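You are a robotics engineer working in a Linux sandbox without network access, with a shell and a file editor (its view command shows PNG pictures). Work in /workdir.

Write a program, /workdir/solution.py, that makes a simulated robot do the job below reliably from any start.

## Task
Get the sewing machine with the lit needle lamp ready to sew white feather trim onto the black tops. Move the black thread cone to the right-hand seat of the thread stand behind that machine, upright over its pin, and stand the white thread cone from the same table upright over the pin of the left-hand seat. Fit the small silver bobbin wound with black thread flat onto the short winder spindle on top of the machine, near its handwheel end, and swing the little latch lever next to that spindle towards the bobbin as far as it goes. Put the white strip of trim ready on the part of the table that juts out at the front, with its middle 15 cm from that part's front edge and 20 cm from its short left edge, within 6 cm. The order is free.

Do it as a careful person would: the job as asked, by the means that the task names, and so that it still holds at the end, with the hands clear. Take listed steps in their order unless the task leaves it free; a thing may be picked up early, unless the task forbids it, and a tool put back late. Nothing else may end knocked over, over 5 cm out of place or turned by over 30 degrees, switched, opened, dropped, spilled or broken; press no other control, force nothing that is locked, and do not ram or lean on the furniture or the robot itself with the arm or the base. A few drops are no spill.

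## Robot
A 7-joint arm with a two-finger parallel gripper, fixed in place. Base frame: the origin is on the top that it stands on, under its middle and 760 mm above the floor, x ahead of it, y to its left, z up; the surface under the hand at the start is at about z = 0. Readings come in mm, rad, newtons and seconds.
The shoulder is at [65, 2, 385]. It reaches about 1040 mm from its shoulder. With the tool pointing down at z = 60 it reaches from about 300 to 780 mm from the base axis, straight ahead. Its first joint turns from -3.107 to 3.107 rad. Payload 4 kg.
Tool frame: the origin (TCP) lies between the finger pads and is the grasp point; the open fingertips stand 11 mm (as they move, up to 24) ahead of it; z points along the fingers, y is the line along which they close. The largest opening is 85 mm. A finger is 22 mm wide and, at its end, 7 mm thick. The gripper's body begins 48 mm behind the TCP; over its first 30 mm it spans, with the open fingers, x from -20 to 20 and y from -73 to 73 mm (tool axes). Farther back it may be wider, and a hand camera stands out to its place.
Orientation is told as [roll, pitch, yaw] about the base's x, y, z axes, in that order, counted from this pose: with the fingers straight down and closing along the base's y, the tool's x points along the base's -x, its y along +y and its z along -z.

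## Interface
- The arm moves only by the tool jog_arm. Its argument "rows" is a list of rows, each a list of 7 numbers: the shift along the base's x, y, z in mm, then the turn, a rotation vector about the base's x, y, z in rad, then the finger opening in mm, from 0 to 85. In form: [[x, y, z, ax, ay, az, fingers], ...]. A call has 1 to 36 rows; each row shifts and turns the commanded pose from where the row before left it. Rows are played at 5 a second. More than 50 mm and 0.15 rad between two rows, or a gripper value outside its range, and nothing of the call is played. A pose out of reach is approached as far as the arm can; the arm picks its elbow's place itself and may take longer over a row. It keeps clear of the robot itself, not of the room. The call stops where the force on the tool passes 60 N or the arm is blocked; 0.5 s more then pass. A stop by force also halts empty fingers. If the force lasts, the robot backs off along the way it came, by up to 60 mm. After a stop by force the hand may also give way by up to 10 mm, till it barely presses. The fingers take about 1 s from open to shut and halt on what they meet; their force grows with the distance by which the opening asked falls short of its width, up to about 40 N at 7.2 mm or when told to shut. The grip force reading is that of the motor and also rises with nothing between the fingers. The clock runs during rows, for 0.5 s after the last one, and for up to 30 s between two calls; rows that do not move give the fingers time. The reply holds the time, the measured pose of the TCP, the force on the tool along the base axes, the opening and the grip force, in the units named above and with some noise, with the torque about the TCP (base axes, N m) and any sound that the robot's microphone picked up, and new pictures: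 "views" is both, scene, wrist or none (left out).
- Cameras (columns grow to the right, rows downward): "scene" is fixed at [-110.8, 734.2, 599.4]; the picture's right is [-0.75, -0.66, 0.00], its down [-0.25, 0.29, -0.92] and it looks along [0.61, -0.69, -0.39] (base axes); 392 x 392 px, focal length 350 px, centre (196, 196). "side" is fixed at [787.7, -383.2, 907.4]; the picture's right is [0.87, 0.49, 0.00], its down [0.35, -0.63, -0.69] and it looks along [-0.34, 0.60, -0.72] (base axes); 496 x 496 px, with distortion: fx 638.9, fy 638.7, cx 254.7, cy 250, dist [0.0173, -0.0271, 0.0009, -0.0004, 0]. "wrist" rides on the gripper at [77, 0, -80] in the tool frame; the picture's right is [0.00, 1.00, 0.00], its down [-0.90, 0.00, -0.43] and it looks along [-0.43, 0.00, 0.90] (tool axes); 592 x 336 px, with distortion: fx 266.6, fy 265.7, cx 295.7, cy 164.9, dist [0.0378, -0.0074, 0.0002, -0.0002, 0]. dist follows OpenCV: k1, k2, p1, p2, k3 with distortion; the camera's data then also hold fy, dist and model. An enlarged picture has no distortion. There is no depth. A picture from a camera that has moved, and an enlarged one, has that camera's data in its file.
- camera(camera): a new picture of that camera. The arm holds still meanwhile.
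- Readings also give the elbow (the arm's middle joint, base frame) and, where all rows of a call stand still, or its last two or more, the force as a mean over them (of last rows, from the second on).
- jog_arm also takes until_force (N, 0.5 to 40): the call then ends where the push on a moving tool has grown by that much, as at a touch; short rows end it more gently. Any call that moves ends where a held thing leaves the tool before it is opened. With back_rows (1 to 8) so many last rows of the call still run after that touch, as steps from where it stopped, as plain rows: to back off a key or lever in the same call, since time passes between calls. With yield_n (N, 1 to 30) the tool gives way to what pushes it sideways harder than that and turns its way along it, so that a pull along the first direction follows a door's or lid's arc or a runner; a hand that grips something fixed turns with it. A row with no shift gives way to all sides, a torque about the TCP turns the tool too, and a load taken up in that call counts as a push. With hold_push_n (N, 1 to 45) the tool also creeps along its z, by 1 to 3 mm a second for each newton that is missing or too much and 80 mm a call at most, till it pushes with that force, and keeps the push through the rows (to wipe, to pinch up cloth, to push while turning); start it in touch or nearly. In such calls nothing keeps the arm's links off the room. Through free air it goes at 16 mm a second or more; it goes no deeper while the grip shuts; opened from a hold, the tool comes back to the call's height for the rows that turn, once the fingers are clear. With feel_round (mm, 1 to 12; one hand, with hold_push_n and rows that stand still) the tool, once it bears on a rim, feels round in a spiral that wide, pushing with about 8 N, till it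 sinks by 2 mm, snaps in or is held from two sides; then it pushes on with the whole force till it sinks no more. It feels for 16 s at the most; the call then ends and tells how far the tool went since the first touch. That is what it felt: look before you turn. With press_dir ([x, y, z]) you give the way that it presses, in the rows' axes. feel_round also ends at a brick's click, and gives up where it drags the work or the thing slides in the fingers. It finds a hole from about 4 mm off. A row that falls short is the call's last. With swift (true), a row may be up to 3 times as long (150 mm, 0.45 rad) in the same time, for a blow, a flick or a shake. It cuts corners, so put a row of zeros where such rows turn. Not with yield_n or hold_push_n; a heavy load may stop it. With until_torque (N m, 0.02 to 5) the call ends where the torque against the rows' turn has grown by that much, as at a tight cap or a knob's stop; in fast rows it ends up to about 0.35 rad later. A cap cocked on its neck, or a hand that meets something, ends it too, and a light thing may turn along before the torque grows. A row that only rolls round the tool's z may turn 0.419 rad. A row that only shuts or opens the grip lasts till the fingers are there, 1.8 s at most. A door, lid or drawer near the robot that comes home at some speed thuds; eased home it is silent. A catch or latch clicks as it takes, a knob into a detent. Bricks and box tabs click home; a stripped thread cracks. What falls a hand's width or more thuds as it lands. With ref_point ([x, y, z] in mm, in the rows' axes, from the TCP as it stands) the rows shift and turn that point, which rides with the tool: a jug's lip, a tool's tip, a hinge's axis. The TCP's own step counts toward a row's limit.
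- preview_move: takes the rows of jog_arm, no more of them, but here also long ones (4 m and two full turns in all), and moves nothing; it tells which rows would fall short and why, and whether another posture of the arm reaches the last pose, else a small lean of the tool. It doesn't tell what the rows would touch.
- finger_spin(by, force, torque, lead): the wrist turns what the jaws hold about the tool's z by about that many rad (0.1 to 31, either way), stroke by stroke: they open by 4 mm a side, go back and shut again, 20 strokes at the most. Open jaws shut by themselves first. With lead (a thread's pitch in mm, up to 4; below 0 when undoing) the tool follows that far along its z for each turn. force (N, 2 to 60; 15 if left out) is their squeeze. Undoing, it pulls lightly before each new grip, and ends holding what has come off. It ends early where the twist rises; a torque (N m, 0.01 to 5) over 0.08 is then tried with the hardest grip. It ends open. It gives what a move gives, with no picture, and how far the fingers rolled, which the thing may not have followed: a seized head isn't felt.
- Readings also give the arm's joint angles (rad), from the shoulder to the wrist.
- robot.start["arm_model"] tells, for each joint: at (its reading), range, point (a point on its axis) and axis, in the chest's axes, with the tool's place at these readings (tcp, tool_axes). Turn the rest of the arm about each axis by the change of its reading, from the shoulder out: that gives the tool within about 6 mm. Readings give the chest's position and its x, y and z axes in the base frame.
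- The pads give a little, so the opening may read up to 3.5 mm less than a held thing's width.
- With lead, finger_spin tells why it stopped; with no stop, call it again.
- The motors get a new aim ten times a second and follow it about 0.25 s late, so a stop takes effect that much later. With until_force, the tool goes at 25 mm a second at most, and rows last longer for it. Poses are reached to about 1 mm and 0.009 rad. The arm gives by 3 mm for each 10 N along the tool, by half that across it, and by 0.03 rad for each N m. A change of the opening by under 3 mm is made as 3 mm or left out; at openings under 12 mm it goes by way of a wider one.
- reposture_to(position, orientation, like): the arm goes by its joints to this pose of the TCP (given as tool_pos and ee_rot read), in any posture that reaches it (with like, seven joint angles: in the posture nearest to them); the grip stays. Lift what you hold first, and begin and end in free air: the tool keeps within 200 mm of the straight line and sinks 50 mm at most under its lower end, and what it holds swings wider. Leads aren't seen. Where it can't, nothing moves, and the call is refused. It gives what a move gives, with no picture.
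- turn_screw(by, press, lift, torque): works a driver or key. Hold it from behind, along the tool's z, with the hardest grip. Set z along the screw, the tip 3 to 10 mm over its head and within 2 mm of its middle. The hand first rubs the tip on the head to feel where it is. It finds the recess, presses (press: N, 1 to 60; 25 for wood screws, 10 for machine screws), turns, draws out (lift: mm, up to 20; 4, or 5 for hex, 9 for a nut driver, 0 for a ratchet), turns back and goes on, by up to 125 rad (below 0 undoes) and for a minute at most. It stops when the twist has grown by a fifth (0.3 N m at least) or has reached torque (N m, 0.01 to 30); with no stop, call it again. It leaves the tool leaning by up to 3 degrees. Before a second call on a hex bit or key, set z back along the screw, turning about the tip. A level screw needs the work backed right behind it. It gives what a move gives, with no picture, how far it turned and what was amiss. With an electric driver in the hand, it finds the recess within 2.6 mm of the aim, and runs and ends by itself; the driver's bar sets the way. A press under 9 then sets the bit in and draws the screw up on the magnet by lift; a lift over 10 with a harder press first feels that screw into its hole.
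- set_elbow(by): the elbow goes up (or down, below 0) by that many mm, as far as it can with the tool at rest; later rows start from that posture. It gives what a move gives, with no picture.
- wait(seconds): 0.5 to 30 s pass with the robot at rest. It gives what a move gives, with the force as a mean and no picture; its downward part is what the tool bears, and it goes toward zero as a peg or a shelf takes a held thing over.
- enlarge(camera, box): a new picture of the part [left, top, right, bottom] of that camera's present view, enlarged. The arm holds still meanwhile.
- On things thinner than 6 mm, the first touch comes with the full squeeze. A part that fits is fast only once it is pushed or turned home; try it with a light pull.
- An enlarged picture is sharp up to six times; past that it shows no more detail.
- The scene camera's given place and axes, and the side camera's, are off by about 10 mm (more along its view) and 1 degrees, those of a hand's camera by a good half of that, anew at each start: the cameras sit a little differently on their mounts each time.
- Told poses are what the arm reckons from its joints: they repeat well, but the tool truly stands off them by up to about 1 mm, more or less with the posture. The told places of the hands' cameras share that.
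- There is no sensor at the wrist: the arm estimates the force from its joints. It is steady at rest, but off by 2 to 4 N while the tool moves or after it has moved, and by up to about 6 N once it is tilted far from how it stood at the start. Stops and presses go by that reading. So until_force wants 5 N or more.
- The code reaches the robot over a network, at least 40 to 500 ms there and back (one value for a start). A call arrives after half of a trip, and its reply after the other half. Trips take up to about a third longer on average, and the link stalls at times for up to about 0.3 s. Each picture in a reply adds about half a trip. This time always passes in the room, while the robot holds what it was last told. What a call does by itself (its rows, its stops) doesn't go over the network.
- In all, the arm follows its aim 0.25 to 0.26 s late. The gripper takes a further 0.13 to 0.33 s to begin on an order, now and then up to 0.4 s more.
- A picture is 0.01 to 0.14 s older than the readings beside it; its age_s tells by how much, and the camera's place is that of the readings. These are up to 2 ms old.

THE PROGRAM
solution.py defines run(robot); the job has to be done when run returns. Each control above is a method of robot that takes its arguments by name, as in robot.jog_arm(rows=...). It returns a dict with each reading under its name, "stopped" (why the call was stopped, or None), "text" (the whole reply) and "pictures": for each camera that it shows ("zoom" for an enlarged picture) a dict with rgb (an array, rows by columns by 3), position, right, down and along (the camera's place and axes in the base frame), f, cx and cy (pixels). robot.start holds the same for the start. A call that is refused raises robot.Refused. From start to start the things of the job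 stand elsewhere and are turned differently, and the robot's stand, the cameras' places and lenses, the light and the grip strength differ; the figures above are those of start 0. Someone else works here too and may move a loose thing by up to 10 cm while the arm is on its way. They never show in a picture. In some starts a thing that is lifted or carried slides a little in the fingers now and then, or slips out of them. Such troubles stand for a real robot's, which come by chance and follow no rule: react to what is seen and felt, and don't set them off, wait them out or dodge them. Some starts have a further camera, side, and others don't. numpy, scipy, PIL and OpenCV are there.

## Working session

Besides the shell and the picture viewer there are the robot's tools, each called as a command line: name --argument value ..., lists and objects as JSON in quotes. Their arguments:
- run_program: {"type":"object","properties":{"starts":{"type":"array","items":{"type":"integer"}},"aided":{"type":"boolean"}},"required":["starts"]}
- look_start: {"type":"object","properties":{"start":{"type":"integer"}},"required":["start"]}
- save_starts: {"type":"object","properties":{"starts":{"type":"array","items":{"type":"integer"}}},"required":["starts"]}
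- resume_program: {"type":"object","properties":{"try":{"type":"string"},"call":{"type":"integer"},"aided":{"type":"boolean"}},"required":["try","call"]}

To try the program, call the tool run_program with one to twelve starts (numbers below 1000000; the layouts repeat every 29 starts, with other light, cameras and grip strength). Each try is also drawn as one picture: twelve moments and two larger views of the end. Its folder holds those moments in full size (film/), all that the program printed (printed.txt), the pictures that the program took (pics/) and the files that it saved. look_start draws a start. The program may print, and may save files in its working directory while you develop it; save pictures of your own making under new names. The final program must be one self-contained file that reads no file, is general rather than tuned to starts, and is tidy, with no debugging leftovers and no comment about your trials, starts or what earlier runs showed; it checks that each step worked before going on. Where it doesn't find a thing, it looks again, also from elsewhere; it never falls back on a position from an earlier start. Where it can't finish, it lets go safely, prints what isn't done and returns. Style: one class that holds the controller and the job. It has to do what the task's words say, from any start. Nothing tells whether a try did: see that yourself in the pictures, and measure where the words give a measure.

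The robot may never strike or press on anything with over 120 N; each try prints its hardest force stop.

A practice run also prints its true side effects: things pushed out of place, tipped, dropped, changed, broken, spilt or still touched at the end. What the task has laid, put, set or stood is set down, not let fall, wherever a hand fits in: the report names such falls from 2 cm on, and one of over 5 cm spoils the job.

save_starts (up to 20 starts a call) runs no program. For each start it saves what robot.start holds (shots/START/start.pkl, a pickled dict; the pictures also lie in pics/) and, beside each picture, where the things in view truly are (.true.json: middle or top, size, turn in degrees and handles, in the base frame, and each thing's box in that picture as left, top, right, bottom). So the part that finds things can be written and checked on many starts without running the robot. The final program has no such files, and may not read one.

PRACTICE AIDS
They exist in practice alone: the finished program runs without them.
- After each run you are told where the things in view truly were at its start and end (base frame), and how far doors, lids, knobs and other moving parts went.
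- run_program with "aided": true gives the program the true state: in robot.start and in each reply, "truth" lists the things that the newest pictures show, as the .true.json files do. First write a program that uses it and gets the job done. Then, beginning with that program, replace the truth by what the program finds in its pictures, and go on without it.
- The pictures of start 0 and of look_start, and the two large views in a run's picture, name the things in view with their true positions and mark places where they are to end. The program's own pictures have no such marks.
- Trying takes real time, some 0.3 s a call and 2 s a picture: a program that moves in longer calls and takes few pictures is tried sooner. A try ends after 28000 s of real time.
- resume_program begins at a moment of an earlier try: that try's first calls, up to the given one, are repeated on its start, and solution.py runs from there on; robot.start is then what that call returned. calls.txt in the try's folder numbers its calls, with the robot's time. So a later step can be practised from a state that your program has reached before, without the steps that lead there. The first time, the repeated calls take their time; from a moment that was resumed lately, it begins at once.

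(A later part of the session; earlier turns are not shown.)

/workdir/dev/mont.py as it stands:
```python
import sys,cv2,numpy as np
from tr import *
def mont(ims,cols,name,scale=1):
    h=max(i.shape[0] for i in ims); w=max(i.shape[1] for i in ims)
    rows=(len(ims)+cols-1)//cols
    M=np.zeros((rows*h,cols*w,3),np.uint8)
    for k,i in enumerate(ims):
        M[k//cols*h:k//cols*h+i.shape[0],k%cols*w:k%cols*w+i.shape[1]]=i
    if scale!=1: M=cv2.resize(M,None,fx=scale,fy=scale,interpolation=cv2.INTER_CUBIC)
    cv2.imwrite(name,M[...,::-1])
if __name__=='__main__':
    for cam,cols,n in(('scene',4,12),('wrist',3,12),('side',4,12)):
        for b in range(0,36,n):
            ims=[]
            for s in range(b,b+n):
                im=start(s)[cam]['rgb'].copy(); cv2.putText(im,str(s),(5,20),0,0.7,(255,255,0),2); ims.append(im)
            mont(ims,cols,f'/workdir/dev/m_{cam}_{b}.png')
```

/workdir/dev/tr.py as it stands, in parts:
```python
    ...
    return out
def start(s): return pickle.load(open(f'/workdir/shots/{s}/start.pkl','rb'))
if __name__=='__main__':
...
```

```bash
cd /workdir/dev; sed -i "s/def start(s): return pickle.load(open(f'\/workdir\/shots\/{s}\/start.pkl','rb'))/def start(s):\n    S=pickle.load(open(f'\/workdir\/shots\/{s}\/start.pkl','rb')); S.update(S['pictures']); return S/" tr.py; python3 tr.py; python3 mont.py
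```

```text
0 tool [375.0, 30.3, 576.9] [0.0, -0.002, 0.0] scene [-110.8  734.2  599.4] 350 (392, 392, 3) side [ 787.7 -383.2  907.4] wr 266.6 (336, 592, 3)
   blk [725.0, 32.0, 318.0] s1 [725.0, 32.0, 260.0] s2 [583.0, -67.0, 260.0] yaw -135.0 sp [647.0, 272.0, 226.0] piv [638.0, 236.0, 230.0] [0.0, 26.0]
   wh [310.0, 304.0, 58.0] [68.0, 68.0, 115.0] bob [371.0, 415.0, 5.0] [21.0, 21.0, 9.0] trim [212.0, 141.0, 1.0] strip [134.0, 120.0, 0.0] [1200.0, 250.0] set()
1 tool [376.4, 11.1, 550.9] [0.0, -0.001, 0.0] scene [-62.6 865.2 503.5] 404 (392, 392, 3) side [1099.   543.   791.1] wr 266.6 (336, 592, 3)
   blk [725.0, 32.0, 318.0] s1 [725.0, 32.0, 260.0] s2 [583.0, -67.0, 260.0] yaw -135.0 sp [647.0, 272.0, 226.0] piv [638.0, 236.0, 230.0] [0.0, 26.0]
   wh [320.0, 383.0, 58.0] [68.0, 68.0, 115.0] bob [486.0, 301.0, 5.0] [21.0, 21.0, 9.0] trim [212.0, 141.0, 1.0] strip [134.0, 120.0, 0.0] [1200.0, 250.0] set()
2 tool [390.2, 214.2, 490.2] [0.0, 0.0, 0.0] scene [700.2 890.6 735. ] 394 (392, 392, 3) side [ 527.9 -534.1  809.1] wr 266.6 (336, 592, 3)
   blk [725.0, 32.0, 318.0] s1 [725.0, 32.0, 260.0] s2 [583.0, -67.0, 260.0] yaw -135.0 sp [647.0, 272.0, 226.0] piv [638.0, 236.0, 230.0] [0.0, 26.0]
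   wh [335.0, 345.0, 58.0] [68.0, 68.0, 115.0] bob [469.0, 345.0, 5.0] [21.0, 21.0, 9.0] trim [212.0, 141.0, 1.0] strip [134.0, 120.0, 0.0] [1200.0, 250.0] {'handwheel', 'needle lamp button', 'power switch', 'sew button', 'stitch length dial'}
3 tool [450.7, -114.7, 490.2] [0.0, 0.0, 0.0] scene [996.5 366.5 998.9] 466 (392, 392, 3) side [303.8 707.7 999.3] wr 266.6 (336, 592, 3)
   blk [760.0, 67.0, 318.0] s1 [760.0, 67.0, 260.0] s2 [619.0, -32.0, 260.0] yaw -135.0 sp [682.0, 308.0, 226.0] piv [674.0, 271.0, 230.0] [0.0, 26.0]
   wh [329.0, 369.0, 58.0] [68.0, 68.0, 115.0] bob [531.0, 361.0, 5.0] [21.0, 21.0, 9.0] trim [247.0, 177.0, 1.0] strip [170.0, 156.0, 0.0] [1200.0, 250.0] set()
4 tool [387.1, 234.7, 555.1] [0.0, -0.002, 0.0] scene [-192.7  974.8  915.7] 503 (392, 392, 3) side [771.3 723.5 897.3] wr 266.6 (336, 592, 3)
   blk [725.0, 32.0, 318.0] s1 [725.0, 32.0, 260.0] s2 [583.0, -67.0, 260.0] yaw -135.0 sp [647.0, 272.0, 226.0] piv [639.0, 235.0, 230.0] [0.0, 26.0]
   wh [349.0, 339.0, 58.0] [68.0, 68.0, 115.0] bob [432.0, 387.0, 5.0] [21.0, 21.0, 9.0] trim [212.0, 141.0, 1.0] strip [134.0, 120.0, 0.0] [1200.0, 250.0] {'sew button', 'power switch', 'needle lamp button', 'handwheel'}
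5 tool [374.4, 36.0, 544.2] [0.0, 0.0, 0.0] scene [ 317.8  722.5 1003.5] 374 (392, 392, 3) side [980.5 569.4 903. ] wr 266.6 (336, 592, 3)
   blk [725.0, 32.0, 318.0] s1 [725.0, 32.0, 260.0] s2 [583.0, -67.0, 260.0] yaw -135.0 sp [647.0, 272.0, 226.0] piv [638.0, 236.0, 230.0] [0.0, 26.0]
   wh [279.0, 371.0, 58.0] [68.0, 68.0, 115.0] bob [367.0, 401.0, 5.0] [21.0, 21.0, 9.0] trim [212.0, 141.0, 1.0] strip [134.0, 120.0, 0.0] [1200.0, 250.0] set()
6 tool [366.5, 85.6, 554.0] [0.002, 0.0, 0.0] scene [342.2 943.  725.7] 337 (392, 392, 3) side [ 839.9 -324.   917.4] wr 266.6 (336, 592, 3)
   blk [760.0, 67.0, 318.0] s1 [760.0, 67.0, 260.0] s2 [619.0, -32.0, 260.0] yaw -135.0 sp [682.0, 308.0, 226.0] piv [674.0, 271.0, 230.0] [0.0, 26.0]
   wh [334.0, 360.0, 58.0] [68.0, 68.0, 115.0] bob [391.0, 453.0, 5.0] [21.0, 21.0, 9.0] trim [247.0, 177.0, 1.0] strip [170.0, 156.0, 0.0] [1200.0, 250.0] set()
7 tool [227.2, 300.3, 560.8] [0.002, 0.0, 0.0] scene [297.9 733.3 929.2] 369 (392, 392, 3) side [ 699.1 -539.9  749.7] wr 266.6 (336, 592, 3)
   blk [725.0, 32.0, 318.0] s1 [725.0, 32.0, 260.0] s2 [583.0, -67.0, 260.0] yaw -135.0 sp [647.0, 272.0, 226.0] piv [638.0, 236.0, 230.0] [0.0, 26.0]
   wh [361.0, 337.0, 58.0] [68.0, 68.0, 115.0] bob [446.0, 318.0, 5.0] [21.0, 21.0, 9.0] trim [212.0, 141.0, 1.0] strip [134.0, 120.0, 0.0] [1200.0, 250.0] set()
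8 tool [134.8, 351.9, 490.5] [0.003, 0.002, 0.0] scene [1020.2 -113.7  915.3] 414 (392, 392, 3) side [948.6 593.7 915.7] wr 266.6 (336, 592, 3)
   blk [725.0, 32.0, 318.0] s1 [725.0, 32.0, 260.0] s2 [583.0, -67.0, 260.0] yaw -135.0 sp [647.0, 272.0, 226.0] piv [638.0, 236.0, 230.0] [0.0, 26.0]
   wh [317.0, 397.0, 58.0] [68.0, 68.0, 115.0] bob [394.0, 435.0, 5.0] [21.0, 21.0, 9.0] trim [212.0, 141.0, 1.0] strip [134.0, 120.0, 0.0] [1200.0, 250.0] set()
9 tool [156.9, 342.0, 490.1] [0.0, 0.0, 0.0] scene [1062.2  -71.   892.1] 435 (392, 392, 3) side [ 215.7 -443.4  892.4] wr 266.6 (336, 592, 3)
   blk [725.0, 32.0, 318.0] s1 [725.0, 32.0, 260.0] s2 [583.0, -67.0, 260.0] yaw -135.0 sp [647.0, 272.0, 226.0] piv [638.0, 236.0, 230.0] [0.0, 26.0]
   wh [372.0, 249.0, 58.0] [68.0, 68.0, 115.0] bob [343.0, 401.0, 5.0] [21.0, 21.0, 9.0] trim [212.0, 141.0, 1.0] strip [134.0, 120.0, 0.0] [1200.0, 250.0] set()
10 tool [376.1, 15.3, 547.2] [0.002, -0.002, 0.0] scene [ 970.7  283.3 1003.3] 483 (392, 392, 3) side [ 256.7 1049.  1095.4] wr 266.6 (336, 592, 3)
   blk [725.0, 32.0, 318.0] s1 [725.0, 32.0, 260.0] s2 [583.0, -67.0, 260.0] yaw -135.0 sp [647.0, 272.0, 226.0] piv [638.0, 236.0, 230.0] [0.0, 26.0]
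   wh [403.0, 269.0, 58.0] [68.0, 68.0, 115.0] bob [448.0, 314.0, 5.0] [21.0, 21.0, 9.0] trim [212.0, 141.0, 1.0] strip [134.0, 120.0, 0.0] [1200.0, 250.0] set()
11 tool [363.5, 98.9, 489.9] [0.0, -0.002, 0.0] scene [224.5 873.9 808. ] 362 (392, 392, 3) side [ 723.8 -396.6  903.2] wr 266.6 (336, 592, 3)
   blk [760.0, 67.0, 318.0] s1 [760.0, 67.0, 260.0] s2 [619.0, -32.0, 260.0] yaw -135.0 sp [682.0, 308.0, 226.0] piv [674.0, 271.0, 230.0] [0.0, 26.0]
   wh [326.0, 377.0, 58.0] [68.0, 68.0, 115.0] bob [423.0, 399.0, 5.0] [21.0, 21.0, 9.0] trim [247.0, 177.0, 1.0] strip [170.0, 156.0, 0.0] [1200.0, 250.0] {'power switch', 'handwheel'}
12 tool [350.3, 138.9, 562.8] [-0.002, 0.0, -0.004] scene [-197.1  592.7  776.4] 354 (392, 392, 3) side [589.9 875.4 776.3] wr 266.6 (336, 592, 3)
   blk [689.0, -3.0, 318.0] s1 [689.0, -3.0, 260.0] s2 [548.0, -102.0, 260.0] yaw -135.0 sp [612.0, 237.0, 226.0] piv [603.0, 200.0, 230.0] [0.0, 26.0]
   wh [242.0, 315.0, 58.0] [68.0, 68.0, 115.0] bob [356.0, 363.0, 5.0] [21.0, 21.0, 9.0] trim [177.0, 106.0, 1.0] strip [99.0, 85.0, 0.0] [1200.0, 250.0] {'power switch', 'handwheel'}
13 tool [299.6, 227.3, 538.5] [0.0, 0.0, 0.0] scene [491.1 865.4 841.2] 372 (392, 392, 3) side [1057.9  776.7 1221.4] wr 266.6 (336, 592, 3)
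   blk [760.0, 67.0, 318.0] s1 [760.0, 67.0, 260.0] s2 [619.0, -32.0, 260.0] yaw -135.0 sp [682.0, 308.0, 226.0] piv [674.0, 271.0, 230.0] [0.0, 26.0]
   wh [407.0, 343.0, 58.0] [68.0, 68.0, 115.0] bob [493.0, 391.0, 5.0] [21.0, 21.0, 9.0] trim [247.0, 177.0, 1.0] strip [170.0, 156.0, 0.0] [1200.0, 250.0] set()
14 tool [340.7, 159.6, 573.7] [0.0, -0.002, 0.002] scene [-40.3 568.7 876.1] 341 (392, 392, 3) side [ 566.3 -607.7  725.1] wr 266.6 (336, 592, 3)
   blk [725.0, 32.0, 318.0] s1 [725.0, 32.0, 260.0] s2 [583.0, -67.0, 260.0] yaw -135.0 sp [647.0, 272.0, 226.0] piv [638.0, 236.0, 230.0] [0.0, 26.0]
   wh [365.0, 289.0, 58.0] [68.0, 68.0, 115.0] bob [387.0, 429.0, 5.0] [21.0, 21.0, 9.0] trim [212.0, 141.0, 1.0] strip [134.0, 120.0, 0.0] [1200.0, 250.0] set()
15 tool [457.2, 50.9, 489.6] [0.0, 0.0, 0.0] scene [-323.3  818.5  918.4] 499 (392, 392, 3) side [ 247.   597.9 1008.4] wr 266.6 (336, 592, 3)
   blk [725.0, 32.0, 318.0] s1 [725.0, 32.0, 260.0] s2 [583.0, -67.0, 260.0] yaw -135.0 sp [647.0, 272.0, 226.0] piv [638.0, 236.0, 230.0] [0.0, 26.0]
   wh [405.0, 301.0, 58.0] [68.0, 68.0, 115.0] bob [427.0, 403.0, 5.0] [21.0, 21.0, 9.0] trim [212.0, 141.0, 1.0] strip [134.0, 120.0, 0.0] [1200.0, 250.0] {'sew button', 'power switch', 'needle lamp button', 'handwheel'}
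16 tool [250.0, 281.0, 490.0] [0.0, 0.002, -0.002] scene [992.3 272.5 989.4] 491 (392, 392, 3) side [181.7 587.1 989.8] wr 266.6 (336, 592, 3)
   blk [725.0, 32.0, 318.0] s1 [725.0, 32.0, 260.0] s2 [583.0, -67.0, 260.0] yaw -135.0 sp [647.0, 272.0, 226.0] piv [638.0, 236.0, 230.0] [0.0, 26.0]
   wh [386.0, 280.0, 58.0] [68.0, 68.0, 115.0] bob [443.0, 361.0, 5.0] [21.0, 21.0, 9.0] trim [212.0, 141.0, 1.0] strip [134.0, 120.0, 0.0] [1200.0, 250.0] {'power switch'}
17 tool [267.3, 264.7, 489.9] [0.0, 0.0, 0.0] scene [989.2 -99.7 949.9] 449 (392, 392, 3) side [816.9 871.7 740.3] wr 266.6 (336, 592, 3)
   blk [725.0, 32.0, 318.0] s1 [725.0, 32.0, 260.0] s2 [583.0, -67.0, 260.0] yaw -135.0 sp [647.0, 272.0, 226.0] piv [638.0, 236.0, 230.0] [0.0, 26.0]
   wh [286.0, 385.0, 58.0] [68.0, 68.0, 115.0] bob [374.0, 443.0, 5.0] [21.0, 21.0, 9.0] trim [212.0, 141.0, 1.0] strip [134.0, 120.0, 0.0] [1200.0, 250.0] {'power switch', 'needle lamp button', 'handwheel'}
18 tool [402.0, 223.5, 490.3] [0.0, 0.0, 0.0] scene [296.1 906.1 770.9] 348 (392, 392, 3) side [1040.6  350.8  971.3] wr 266.6 (336, 592, 3)
   blk [760.0, 67.0, 318.0] s1 [760.0, 67.0, 260.0] s2 [619.0, -32.0, 260.0] yaw -135.0 sp [682.0, 308.0, 226.0] piv [674.0, 271.0, 230.0] [0.0, 26.0]
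   wh [344.0, 366.0, 58.0] [68.0, 68.0, 115.0] bob [429.0, 432.0, 5.0] [21.0, 21.0, 9.0] trim [247.0, 177.0, 1.0] strip [170.0, 156.0, 0.0] [1200.0, 250.0] {'sew button', 'power switch', 'needle lamp button', 'handwheel'}
19 tool [235.1, 293.6, 514.1] [0.0, 0.0, 0.002] scene [251.  640.  981.3] 367 (392, 392, 3) side [964.3 389.4 981.2] wr 266.6 (336, 592, 3)
   blk [725.0, 32.0, 318.0] s1 [725.0, 32.0, 260.0] s2 [583.0, -67.0, 260.0] yaw -135.0 sp [647.0, 272.0, 226.0] piv [638.0, 236.0, 230.0] [0.0, 26.0]
   wh [370.0, 325.0, 58.0] [68.0, 68.0, 115.0] bob [482.0, 371.0, 5.0] [21.0, 21.0, 9.0] trim [212.0, 141.0, 1.0] strip [134.0, 120.0, 0.0] [1200.0, 250.0] set()
20 tool [360.1, 110.2, 513.9] [-0.002, -0.002, 0.001] scene [800.3 599.2 996.2] 418 (392, 392, 3) side [196.6 619.6 996.1] wr 266.6 (336, 592, 3)
   blk [725.0, 32.0, 318.0] s1 [725.0, 32.0, 260.0] s2 [583.0, -67.0, 260.0] yaw -135.0 sp [647.0, 272.0, 226.0] piv [638.0, 236.0, 230.0] [0.0, 26.0]
   wh [421.0, 296.0, 58.0] [68.0, 68.0, 115.0] bob [380.0, 430.0, 5.0] [21.0, 21.0, 9.0] trim [212.0, 141.0, 1.0] strip [134.0, 120.0, 0.0] [1200.0, 250.0] {'power switch', 'needle lamp button', 'handwheel'}
21 tool [346.9, 145.3, 614.8] [0.0, 0.0, 0.0] scene [413.8 742.7 933.8] 375 (392, 392, 3) side [1026.9  461.   896.9] wr 266.6 (336, 592, 3)
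   blk [725.0, 32.0, 318.0] s1 [725.0, 32.0, 260.0] s2 [583.0, -67.0, 260.0] yaw -135.0 sp [647.0, 272.0, 226.0] piv [638.0, 236.0, 230.0] [0.0, 26.0]
   wh [377.0, 285.0, 58.0] [68.0, 68.0, 115.0] bob [467.0, 347.0, 5.0] [21.0, 21.0, 9.0] trim [212.0, 141.0, 1.0] strip [134.0, 120.0, 0.0] [1200.0, 250.0] set()
22 tool [363.6, 95.6, 489.8] [-0.004, -0.002, 0.0] scene [ 64.  540.9 949.2] 356 (392, 392, 3) side [1098.4  494.9  843.6] wr 266.6 (336, 592, 3)
   blk [760.0, 67.0, 318.0] s1 [760.0, 67.0, 260.0] s2 [619.0, -32.0, 260.0] yaw -135.0 sp [682.0, 308.0, 226.0] piv [674.0, 271.0, 230.0] [0.0, 26.0]
   wh [380.0, 307.0, 58.0] [68.0, 68.0, 115.0] bob [456.0, 400.0, 5.0] [21.0, 21.0, 9.0] trim [247.0, 177.0, 1.0] strip [170.0, 156.0, 0.0] [1200.0, 250.0] {'power switch', 'handwheel'}
23 tool [382.6, 254.9, 490.1] [0.0, -0.002, 0.0] scene [968.1 398.8 975.1] 458 (392, 392, 3) side [ 303.4 -351.5  975.1] wr 266.6 (336, 592, 3)
   blk [725.0, 32.0, 318.0] s1 [725.0, 32.0, 260.0] s2 [583.0, -67.0, 260.0] yaw -135.0 sp [647.0, 272.0, 226.0] piv [638.0, 236.0, 230.0] [0.0, 26.0]
   wh [363.0, 332.0, 58.0] [68.0, 68.0, 115.0] bob [478.0, 371.0, 5.0] [21.0, 21.0, 9.0] trim [212.0, 141.0, 1.0] strip [134.0, 120.0, 0.0] [1200.0, 250.0] {'handwheel', 'needle lamp button', 'power switch', 'sew button', 'stitch length dial'}
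24 tool [254.0, 277.7, 522.5] [0.002, 0.0, 0.0] scene [602.8 869.7 790.2] 356 (392, 392, 3) side [ 644.7 -543.8  790.5] wr 266.6 (336, 592, 3)
   blk [725.0, 32.0, 318.0] s1 [725.0, 32.0, 260.0] s2 [583.0, -67.0, 260.0] yaw -135.0 sp [647.0, 272.0, 226.0] piv [638.0, 236.0, 230.0] [0.0, 26.0]
   wh [445.0, 289.0, 58.0] [68.0, 68.0, 115.0] bob [387.0, 422.0, 5.0] [21.0, 21.0, 9.0] trim [212.0, 141.0, 1.0] strip [134.0, 120.0, 0.0] [1200.0, 250.0] set()
25 tool [361.7, 103.4, 562.0] [0.0, 0.0, 0.0] scene [380.7 823.9 874.3] 365 (392, 392, 3) side [ 416.5 -385.2  936.1] wr 266.6 (336, 592, 3)
   blk [760.0, 67.0, 318.0] s1 [760.0, 67.0, 260.0] s2 [619.0, -32.0, 260.0] yaw -135.0 sp [682.0, 308.0, 226.0] piv [674.0, 271.0, 230.0] [0.0, 26.0]
   wh [431.0, 345.0, 58.0] [68.0, 68.0, 115.0] bob [535.0, 352.0, 5.0] [21.0, 21.0, 9.0] trim [247.0, 177.0, 1.0] strip [170.0, 156.0, 0.0] [1200.0, 250.0] set()
26 tool [347.1, -144.2, 552.8] [0.0, 0.0, 0.0] scene [994.5 243.7 974.1] 478 (392, 392, 3) side [ 21.9 735.7 759.6] wr 266.6 (336, 592, 3)
   blk [725.0, 32.0, 318.0] s1 [725.0, 32.0, 260.0] s2 [583.0, -67.0, 260.0] yaw -135.0 sp [647.0, 272.0, 226.0] piv [638.0, 236.0, 230.0] [0.0, 26.0]
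   wh [389.0, 245.0, 58.0] [68.0, 68.0, 115.0] bob [436.0, 336.0, 5.0] [21.0, 21.0, 9.0] trim [212.0, 141.0, 1.0] strip [134.0, 120.0, 0.0] [1200.0, 250.0] set()
27 tool [376.7, 4.3, 557.5] [0.0, -0.002, -0.002] scene [197.3 875.3 818.7] 370 (392, 392, 3) side [ 877.8 1109.3 1017.7] wr 266.6 (336, 592, 3)
   blk [725.0, 32.0, 318.0] s1 [725.0, 32.0, 260.0] s2 [583.0, -67.0, 260.0] yaw -135.0 sp [647.0, 272.0, 226.0] piv [638.0, 236.0, 230.0] [0.0, 26.0]
   wh [278.0, 376.0, 58.0] [68.0, 68.0, 115.0] bob [457.0, 296.0, 5.0] [21.0, 21.0, 9.0] trim [212.0, 141.0, 1.0] strip [134.0, 120.0, 0.0] [1200.0, 250.0] set()
28 tool [412.7, 202.1, 520.9] [0.0, 0.0, 0.002] scene [ 624.8 -582.6 1258.1] 538 (392, 392, 3) side [587.2 749.8 919.6] wr 266.6 (336, 592, 3)
   blk [725.0, 32.0, 318.0] s1 [725.0, 32.0, 260.0] s2 [583.0, -67.0, 260.0] yaw -135.0 sp [647.0, 272.0, 226.0] piv [638.0, 236.0, 230.0] [0.0, 26.0]
   wh [390.0, 242.0, 58.0] [68.0, 68.0, 115.0] bob [477.0, 289.0, 5.0] [21.0, 21.0, 9.0] trim [212.0, 141.0, 1.0] strip [134.0, 120.0, 0.0] [1200.0, 250.0] {'sew button', 'power switch', 'needle lamp button', 'handwheel'}
29 tool [246.1, 284.5, 574.8] [0.001, 0.0, 0.002] scene [ 84.1 794.8 752.9] 331 (392, 392, 3) side [1197.4  254.4  754. ] wr 266.6 (336, 592, 3)
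   blk [725.0, 32.0, 318.0] s1 [725.0, 32.0, 260.0] s2 [583.0, -67.0, 260.0] yaw -135.0 sp [647.0, 272.0, 226.0] piv [638.0, 236.0, 230.0] [0.0, 26.0]
   wh [310.0, 304.0, 58.0] [68.0, 68.0, 115.0] bob [371.0, 415.0, 5.0] [21.0, 21.0, 9.0] trim [212.0, 141.0, 1.0] strip [134.0, 120.0, 0.0] [1200.0, 250.0] set()
30 tool [348.5, -141.1, 536.8] [0.0, -0.002, -0.002] scene [ 868.1 1075.3 1005.8] 527 (392, 392, 3) side [-68.5 699.9 810.6] wr 266.6 (336, 592, 3)
   blk [725.0, 32.0, 318.0] s1 [725.0, 32.0, 260.0] s2 [583.0, -67.0, 260.0] yaw -135.0 sp [647.0, 272.0, 226.0] piv [639.0, 235.0, 230.0] [0.0, 26.0]
   wh [320.0, 383.0, 58.0] [68.0, 68.0, 115.0] bob [486.0, 301.0, 5.0] [21.0, 21.0, 9.0] trim [212.0, 141.0, 1.0] strip [134.0, 120.0, 0.0] [1200.0, 250.0] set()
31 tool [376.7, -3.6, 558.9] [0.0, -0.002, 0.0] scene [701.1 869.2 769.2] 394 (392, 392, 3) side [-5.0000e-01  1.1084e+03  9.2750e+02] wr 266.6 (336, 592, 3)
   blk [725.0, 32.0, 318.0] s1 [725.0, 32.0, 260.0] s2 [583.0, -67.0, 260.0] yaw -135.0 sp [647.0, 272.0, 226.0] piv [638.0, 236.0, 230.0] [0.0, 26.0]
   wh [335.0, 345.0, 58.0] [68.0, 68.0, 115.0] bob [469.0, 345.0, 5.0] [21.0, 21.0, 9.0] trim [212.0, 141.0, 1.0] strip [134.0, 120.0, 0.0] [1200.0, 250.0] set()
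32 tool [372.7, -55.4, 489.8] [-0.002, 0.0, 0.0] scene [1099.9  587.3  781.4] 444 (392, 392, 3) side [153.5 687.3 959.1] wr 266.6 (336, 592, 3)
   blk [760.0, 67.0, 318.0] s1 [760.0, 67.0, 260.0] s2 [619.0, -32.0, 260.0] yaw -135.0 sp [682.0, 308.0, 226.0] piv [674.0, 271.0, 230.0] [0.0, 26.0]
   wh [329.0, 369.0, 58.0] [68.0, 68.0, 115.0] bob [531.0, 361.0, 5.0] [21.0, 21.0, 9.0] trim [247.0, 177.0, 1.0] strip [170.0, 156.0, 0.0] [1200.0, 250.0] set()
33 tool [158.4, 340.6, 558.3] [-0.002, 0.002, 0.0] scene [ 730.8 1286.3  744.3] 538 (392, 392, 3) side [1011.2  297.7  979.3] wr 266.6 (336, 592, 3)
   blk [725.0, 32.0, 318.0] s1 [725.0, 32.0, 260.0] s2 [583.0, -67.0, 260.0] yaw -135.0 sp [647.0, 272.0, 226.0] piv [638.0, 236.0, 230.0] [0.0, 26.0]
   wh [349.0, 339.0, 58.0] [68.0, 68.0, 115.0] bob [432.0, 387.0, 5.0] [21.0, 21.0, 9.0] trim [212.0, 141.0, 1.0] strip [134.0, 120.0, 0.0] [1200.0, 250.0] set()
34 tool [386.8, 248.7, 525.9] [0.002, 0.0, 0.002] scene [832.3 598.5 992.4] 414 (392, 392, 3) side [ 677.7 -322.8  998.8] wr 266.6 (336, 592, 3)
   blk [725.0, 32.0, 318.0] s1 [725.0, 32.0, 260.0] s2 [583.0, -67.0, 260.0] yaw -135.0 sp [647.0, 272.0, 226.0] piv [638.0, 236.0, 230.0] [0.0, 26.0]
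   wh [279.0, 371.0, 58.0] [68.0, 68.0, 115.0] bob [367.0, 401.0, 5.0] [21.0, 21.0, 9.0] trim [212.0, 141.0, 1.0] strip [134.0, 120.0, 0.0] [1200.0, 250.0] {'sew button', 'power switch', 'needle lamp button', 'handwheel'}
35 tool [283.8, 334.3, 489.7] [-0.002, 0.002, -0.001] scene [892.9 846.3 723.1] 395 (392, 392, 3) side [111.3 718.4 890.9] wr 266.6 (336, 592, 3)
   blk [760.0, 67.0, 318.0] s1 [760.0, 67.0, 260.0] s2 [619.0, -32.0, 260.0] yaw -135.0 sp [682.0, 308.0, 226.0] piv [674.0, 271.0, 230.0] [0.0, 26.0]
   wh [334.0, 360.0, 58.0] [68.0, 68.0, 115.0] bob [391.0, 453.0, 5.0] [21.0, 21.0, 9.0] trim [247.0, 177.0, 1.0] strip [170.0, 156.0, 0.0] [1200.0, 250.0] {'power switch'}
36 tool [335.0, 171.4, 570.4] [0.0, 0.0, 0.0] scene [ 704.4 -466.5  848.5] 470 (392, 392, 3) side [503.4 707.6 976.4] wr 266.6 (336, 592, 3)
   blk [725.0, 32.0, 318.0] s1 [725.0, 32.0, 260.0] s2 [583.0, -67.0, 260.0] yaw -135.0 sp [647.0, 272.0, 226.0] piv [638.0, 236.0, 230.0] [0.0, 26.0]
   wh [361.0, 337.0, 58.0] [68.0, 68.0, 115.0] bob [446.0, 318.0, 5.0] [21.0, 21.0, 9.0] trim [212.0, 141.0, 1.0] strip [134.0, 120.0, 0.0] [1200.0, 250.0] set()
37 tool [367.0, 85.0, 533.1] [0.002, -0.003, 0.004] scene [ 757.9 1197.5  942.2] 534 (392, 392, 3) side [ 96.4 850.6 763.3] wr 266.6 (336, 592, 3)
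   blk [725.0, 32.0, 318.0] s1 [725.0, 32.0, 260.0] s2 [583.0, -67.0, 260.0] yaw -135.0 sp [647.0, 272.0, 226.0] piv [638.0, 236.0, 230.0] [0.0, 26.0]
   wh [317.0, 397.0, 58.0] [68.0, 68.0, 115.0] bob [394.0, 435.0, 5.0] [21.0, 21.0, 9.0] trim [212.0, 141.0, 1.0] strip [134.0, 120.0, 0.0] [1200.0, 250.0] {'power switch', 'handwheel'}
38 tool [351.9, 295.8, 489.9] [0.0, 0.0, 0.0] scene [ 143.3 -837.9  946.2] 538 (392, 392, 3) side [704.8 849.5 764.2] wr 266.6 (336, 592, 3)
   blk [725.0, 32.0, 318.0] s1 [725.0, 32.0, 260.0] s2 [583.0, -67.0, 260.0] yaw -135.0 sp [647.0, 272.0, 226.0] piv [638.0, 236.0, 230.0] [0.0, 26.0]
   wh [372.0, 249.0, 58.0] [68.0, 68.0, 115.0] bob [343.0, 401.0, 5.0] [21.0, 21.0, 9.0] trim [212.0, 141.0, 1.0] strip [134.0, 120.0, 0.0] [1200.0, 250.0] {'sew button', 'power switch', 'needle lamp button', 'handwheel'}
39 tool [340.6, 309.2, 532.1] [0.0, 0.0, 0.0] scene [ 964.9  300.4 1004. ] 476 (392, 392, 3) side [ 426.1 -340.3 1003.9] wr 266.6 (336, 592, 3)
   blk [725.0, 32.0, 318.0] s1 None s2 [583.0, -67.0, 260.0] yaw None sp [647.0, 272.0, 226.0] piv [638.0, 236.0, 230.0] [0.0, 26.0]
   wh [403.0, 269.0, 58.0] [68.0, 68.0, 115.0] bob [448.0, 314.0, 5.0] [21.0, 21.0, 9.0] trim [212.0, 141.0, 1.0] strip [134.0, 120.0, 0.0] [1200.0, 250.0] {'sew button', 'needle lamp button', 'power switch'}
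```

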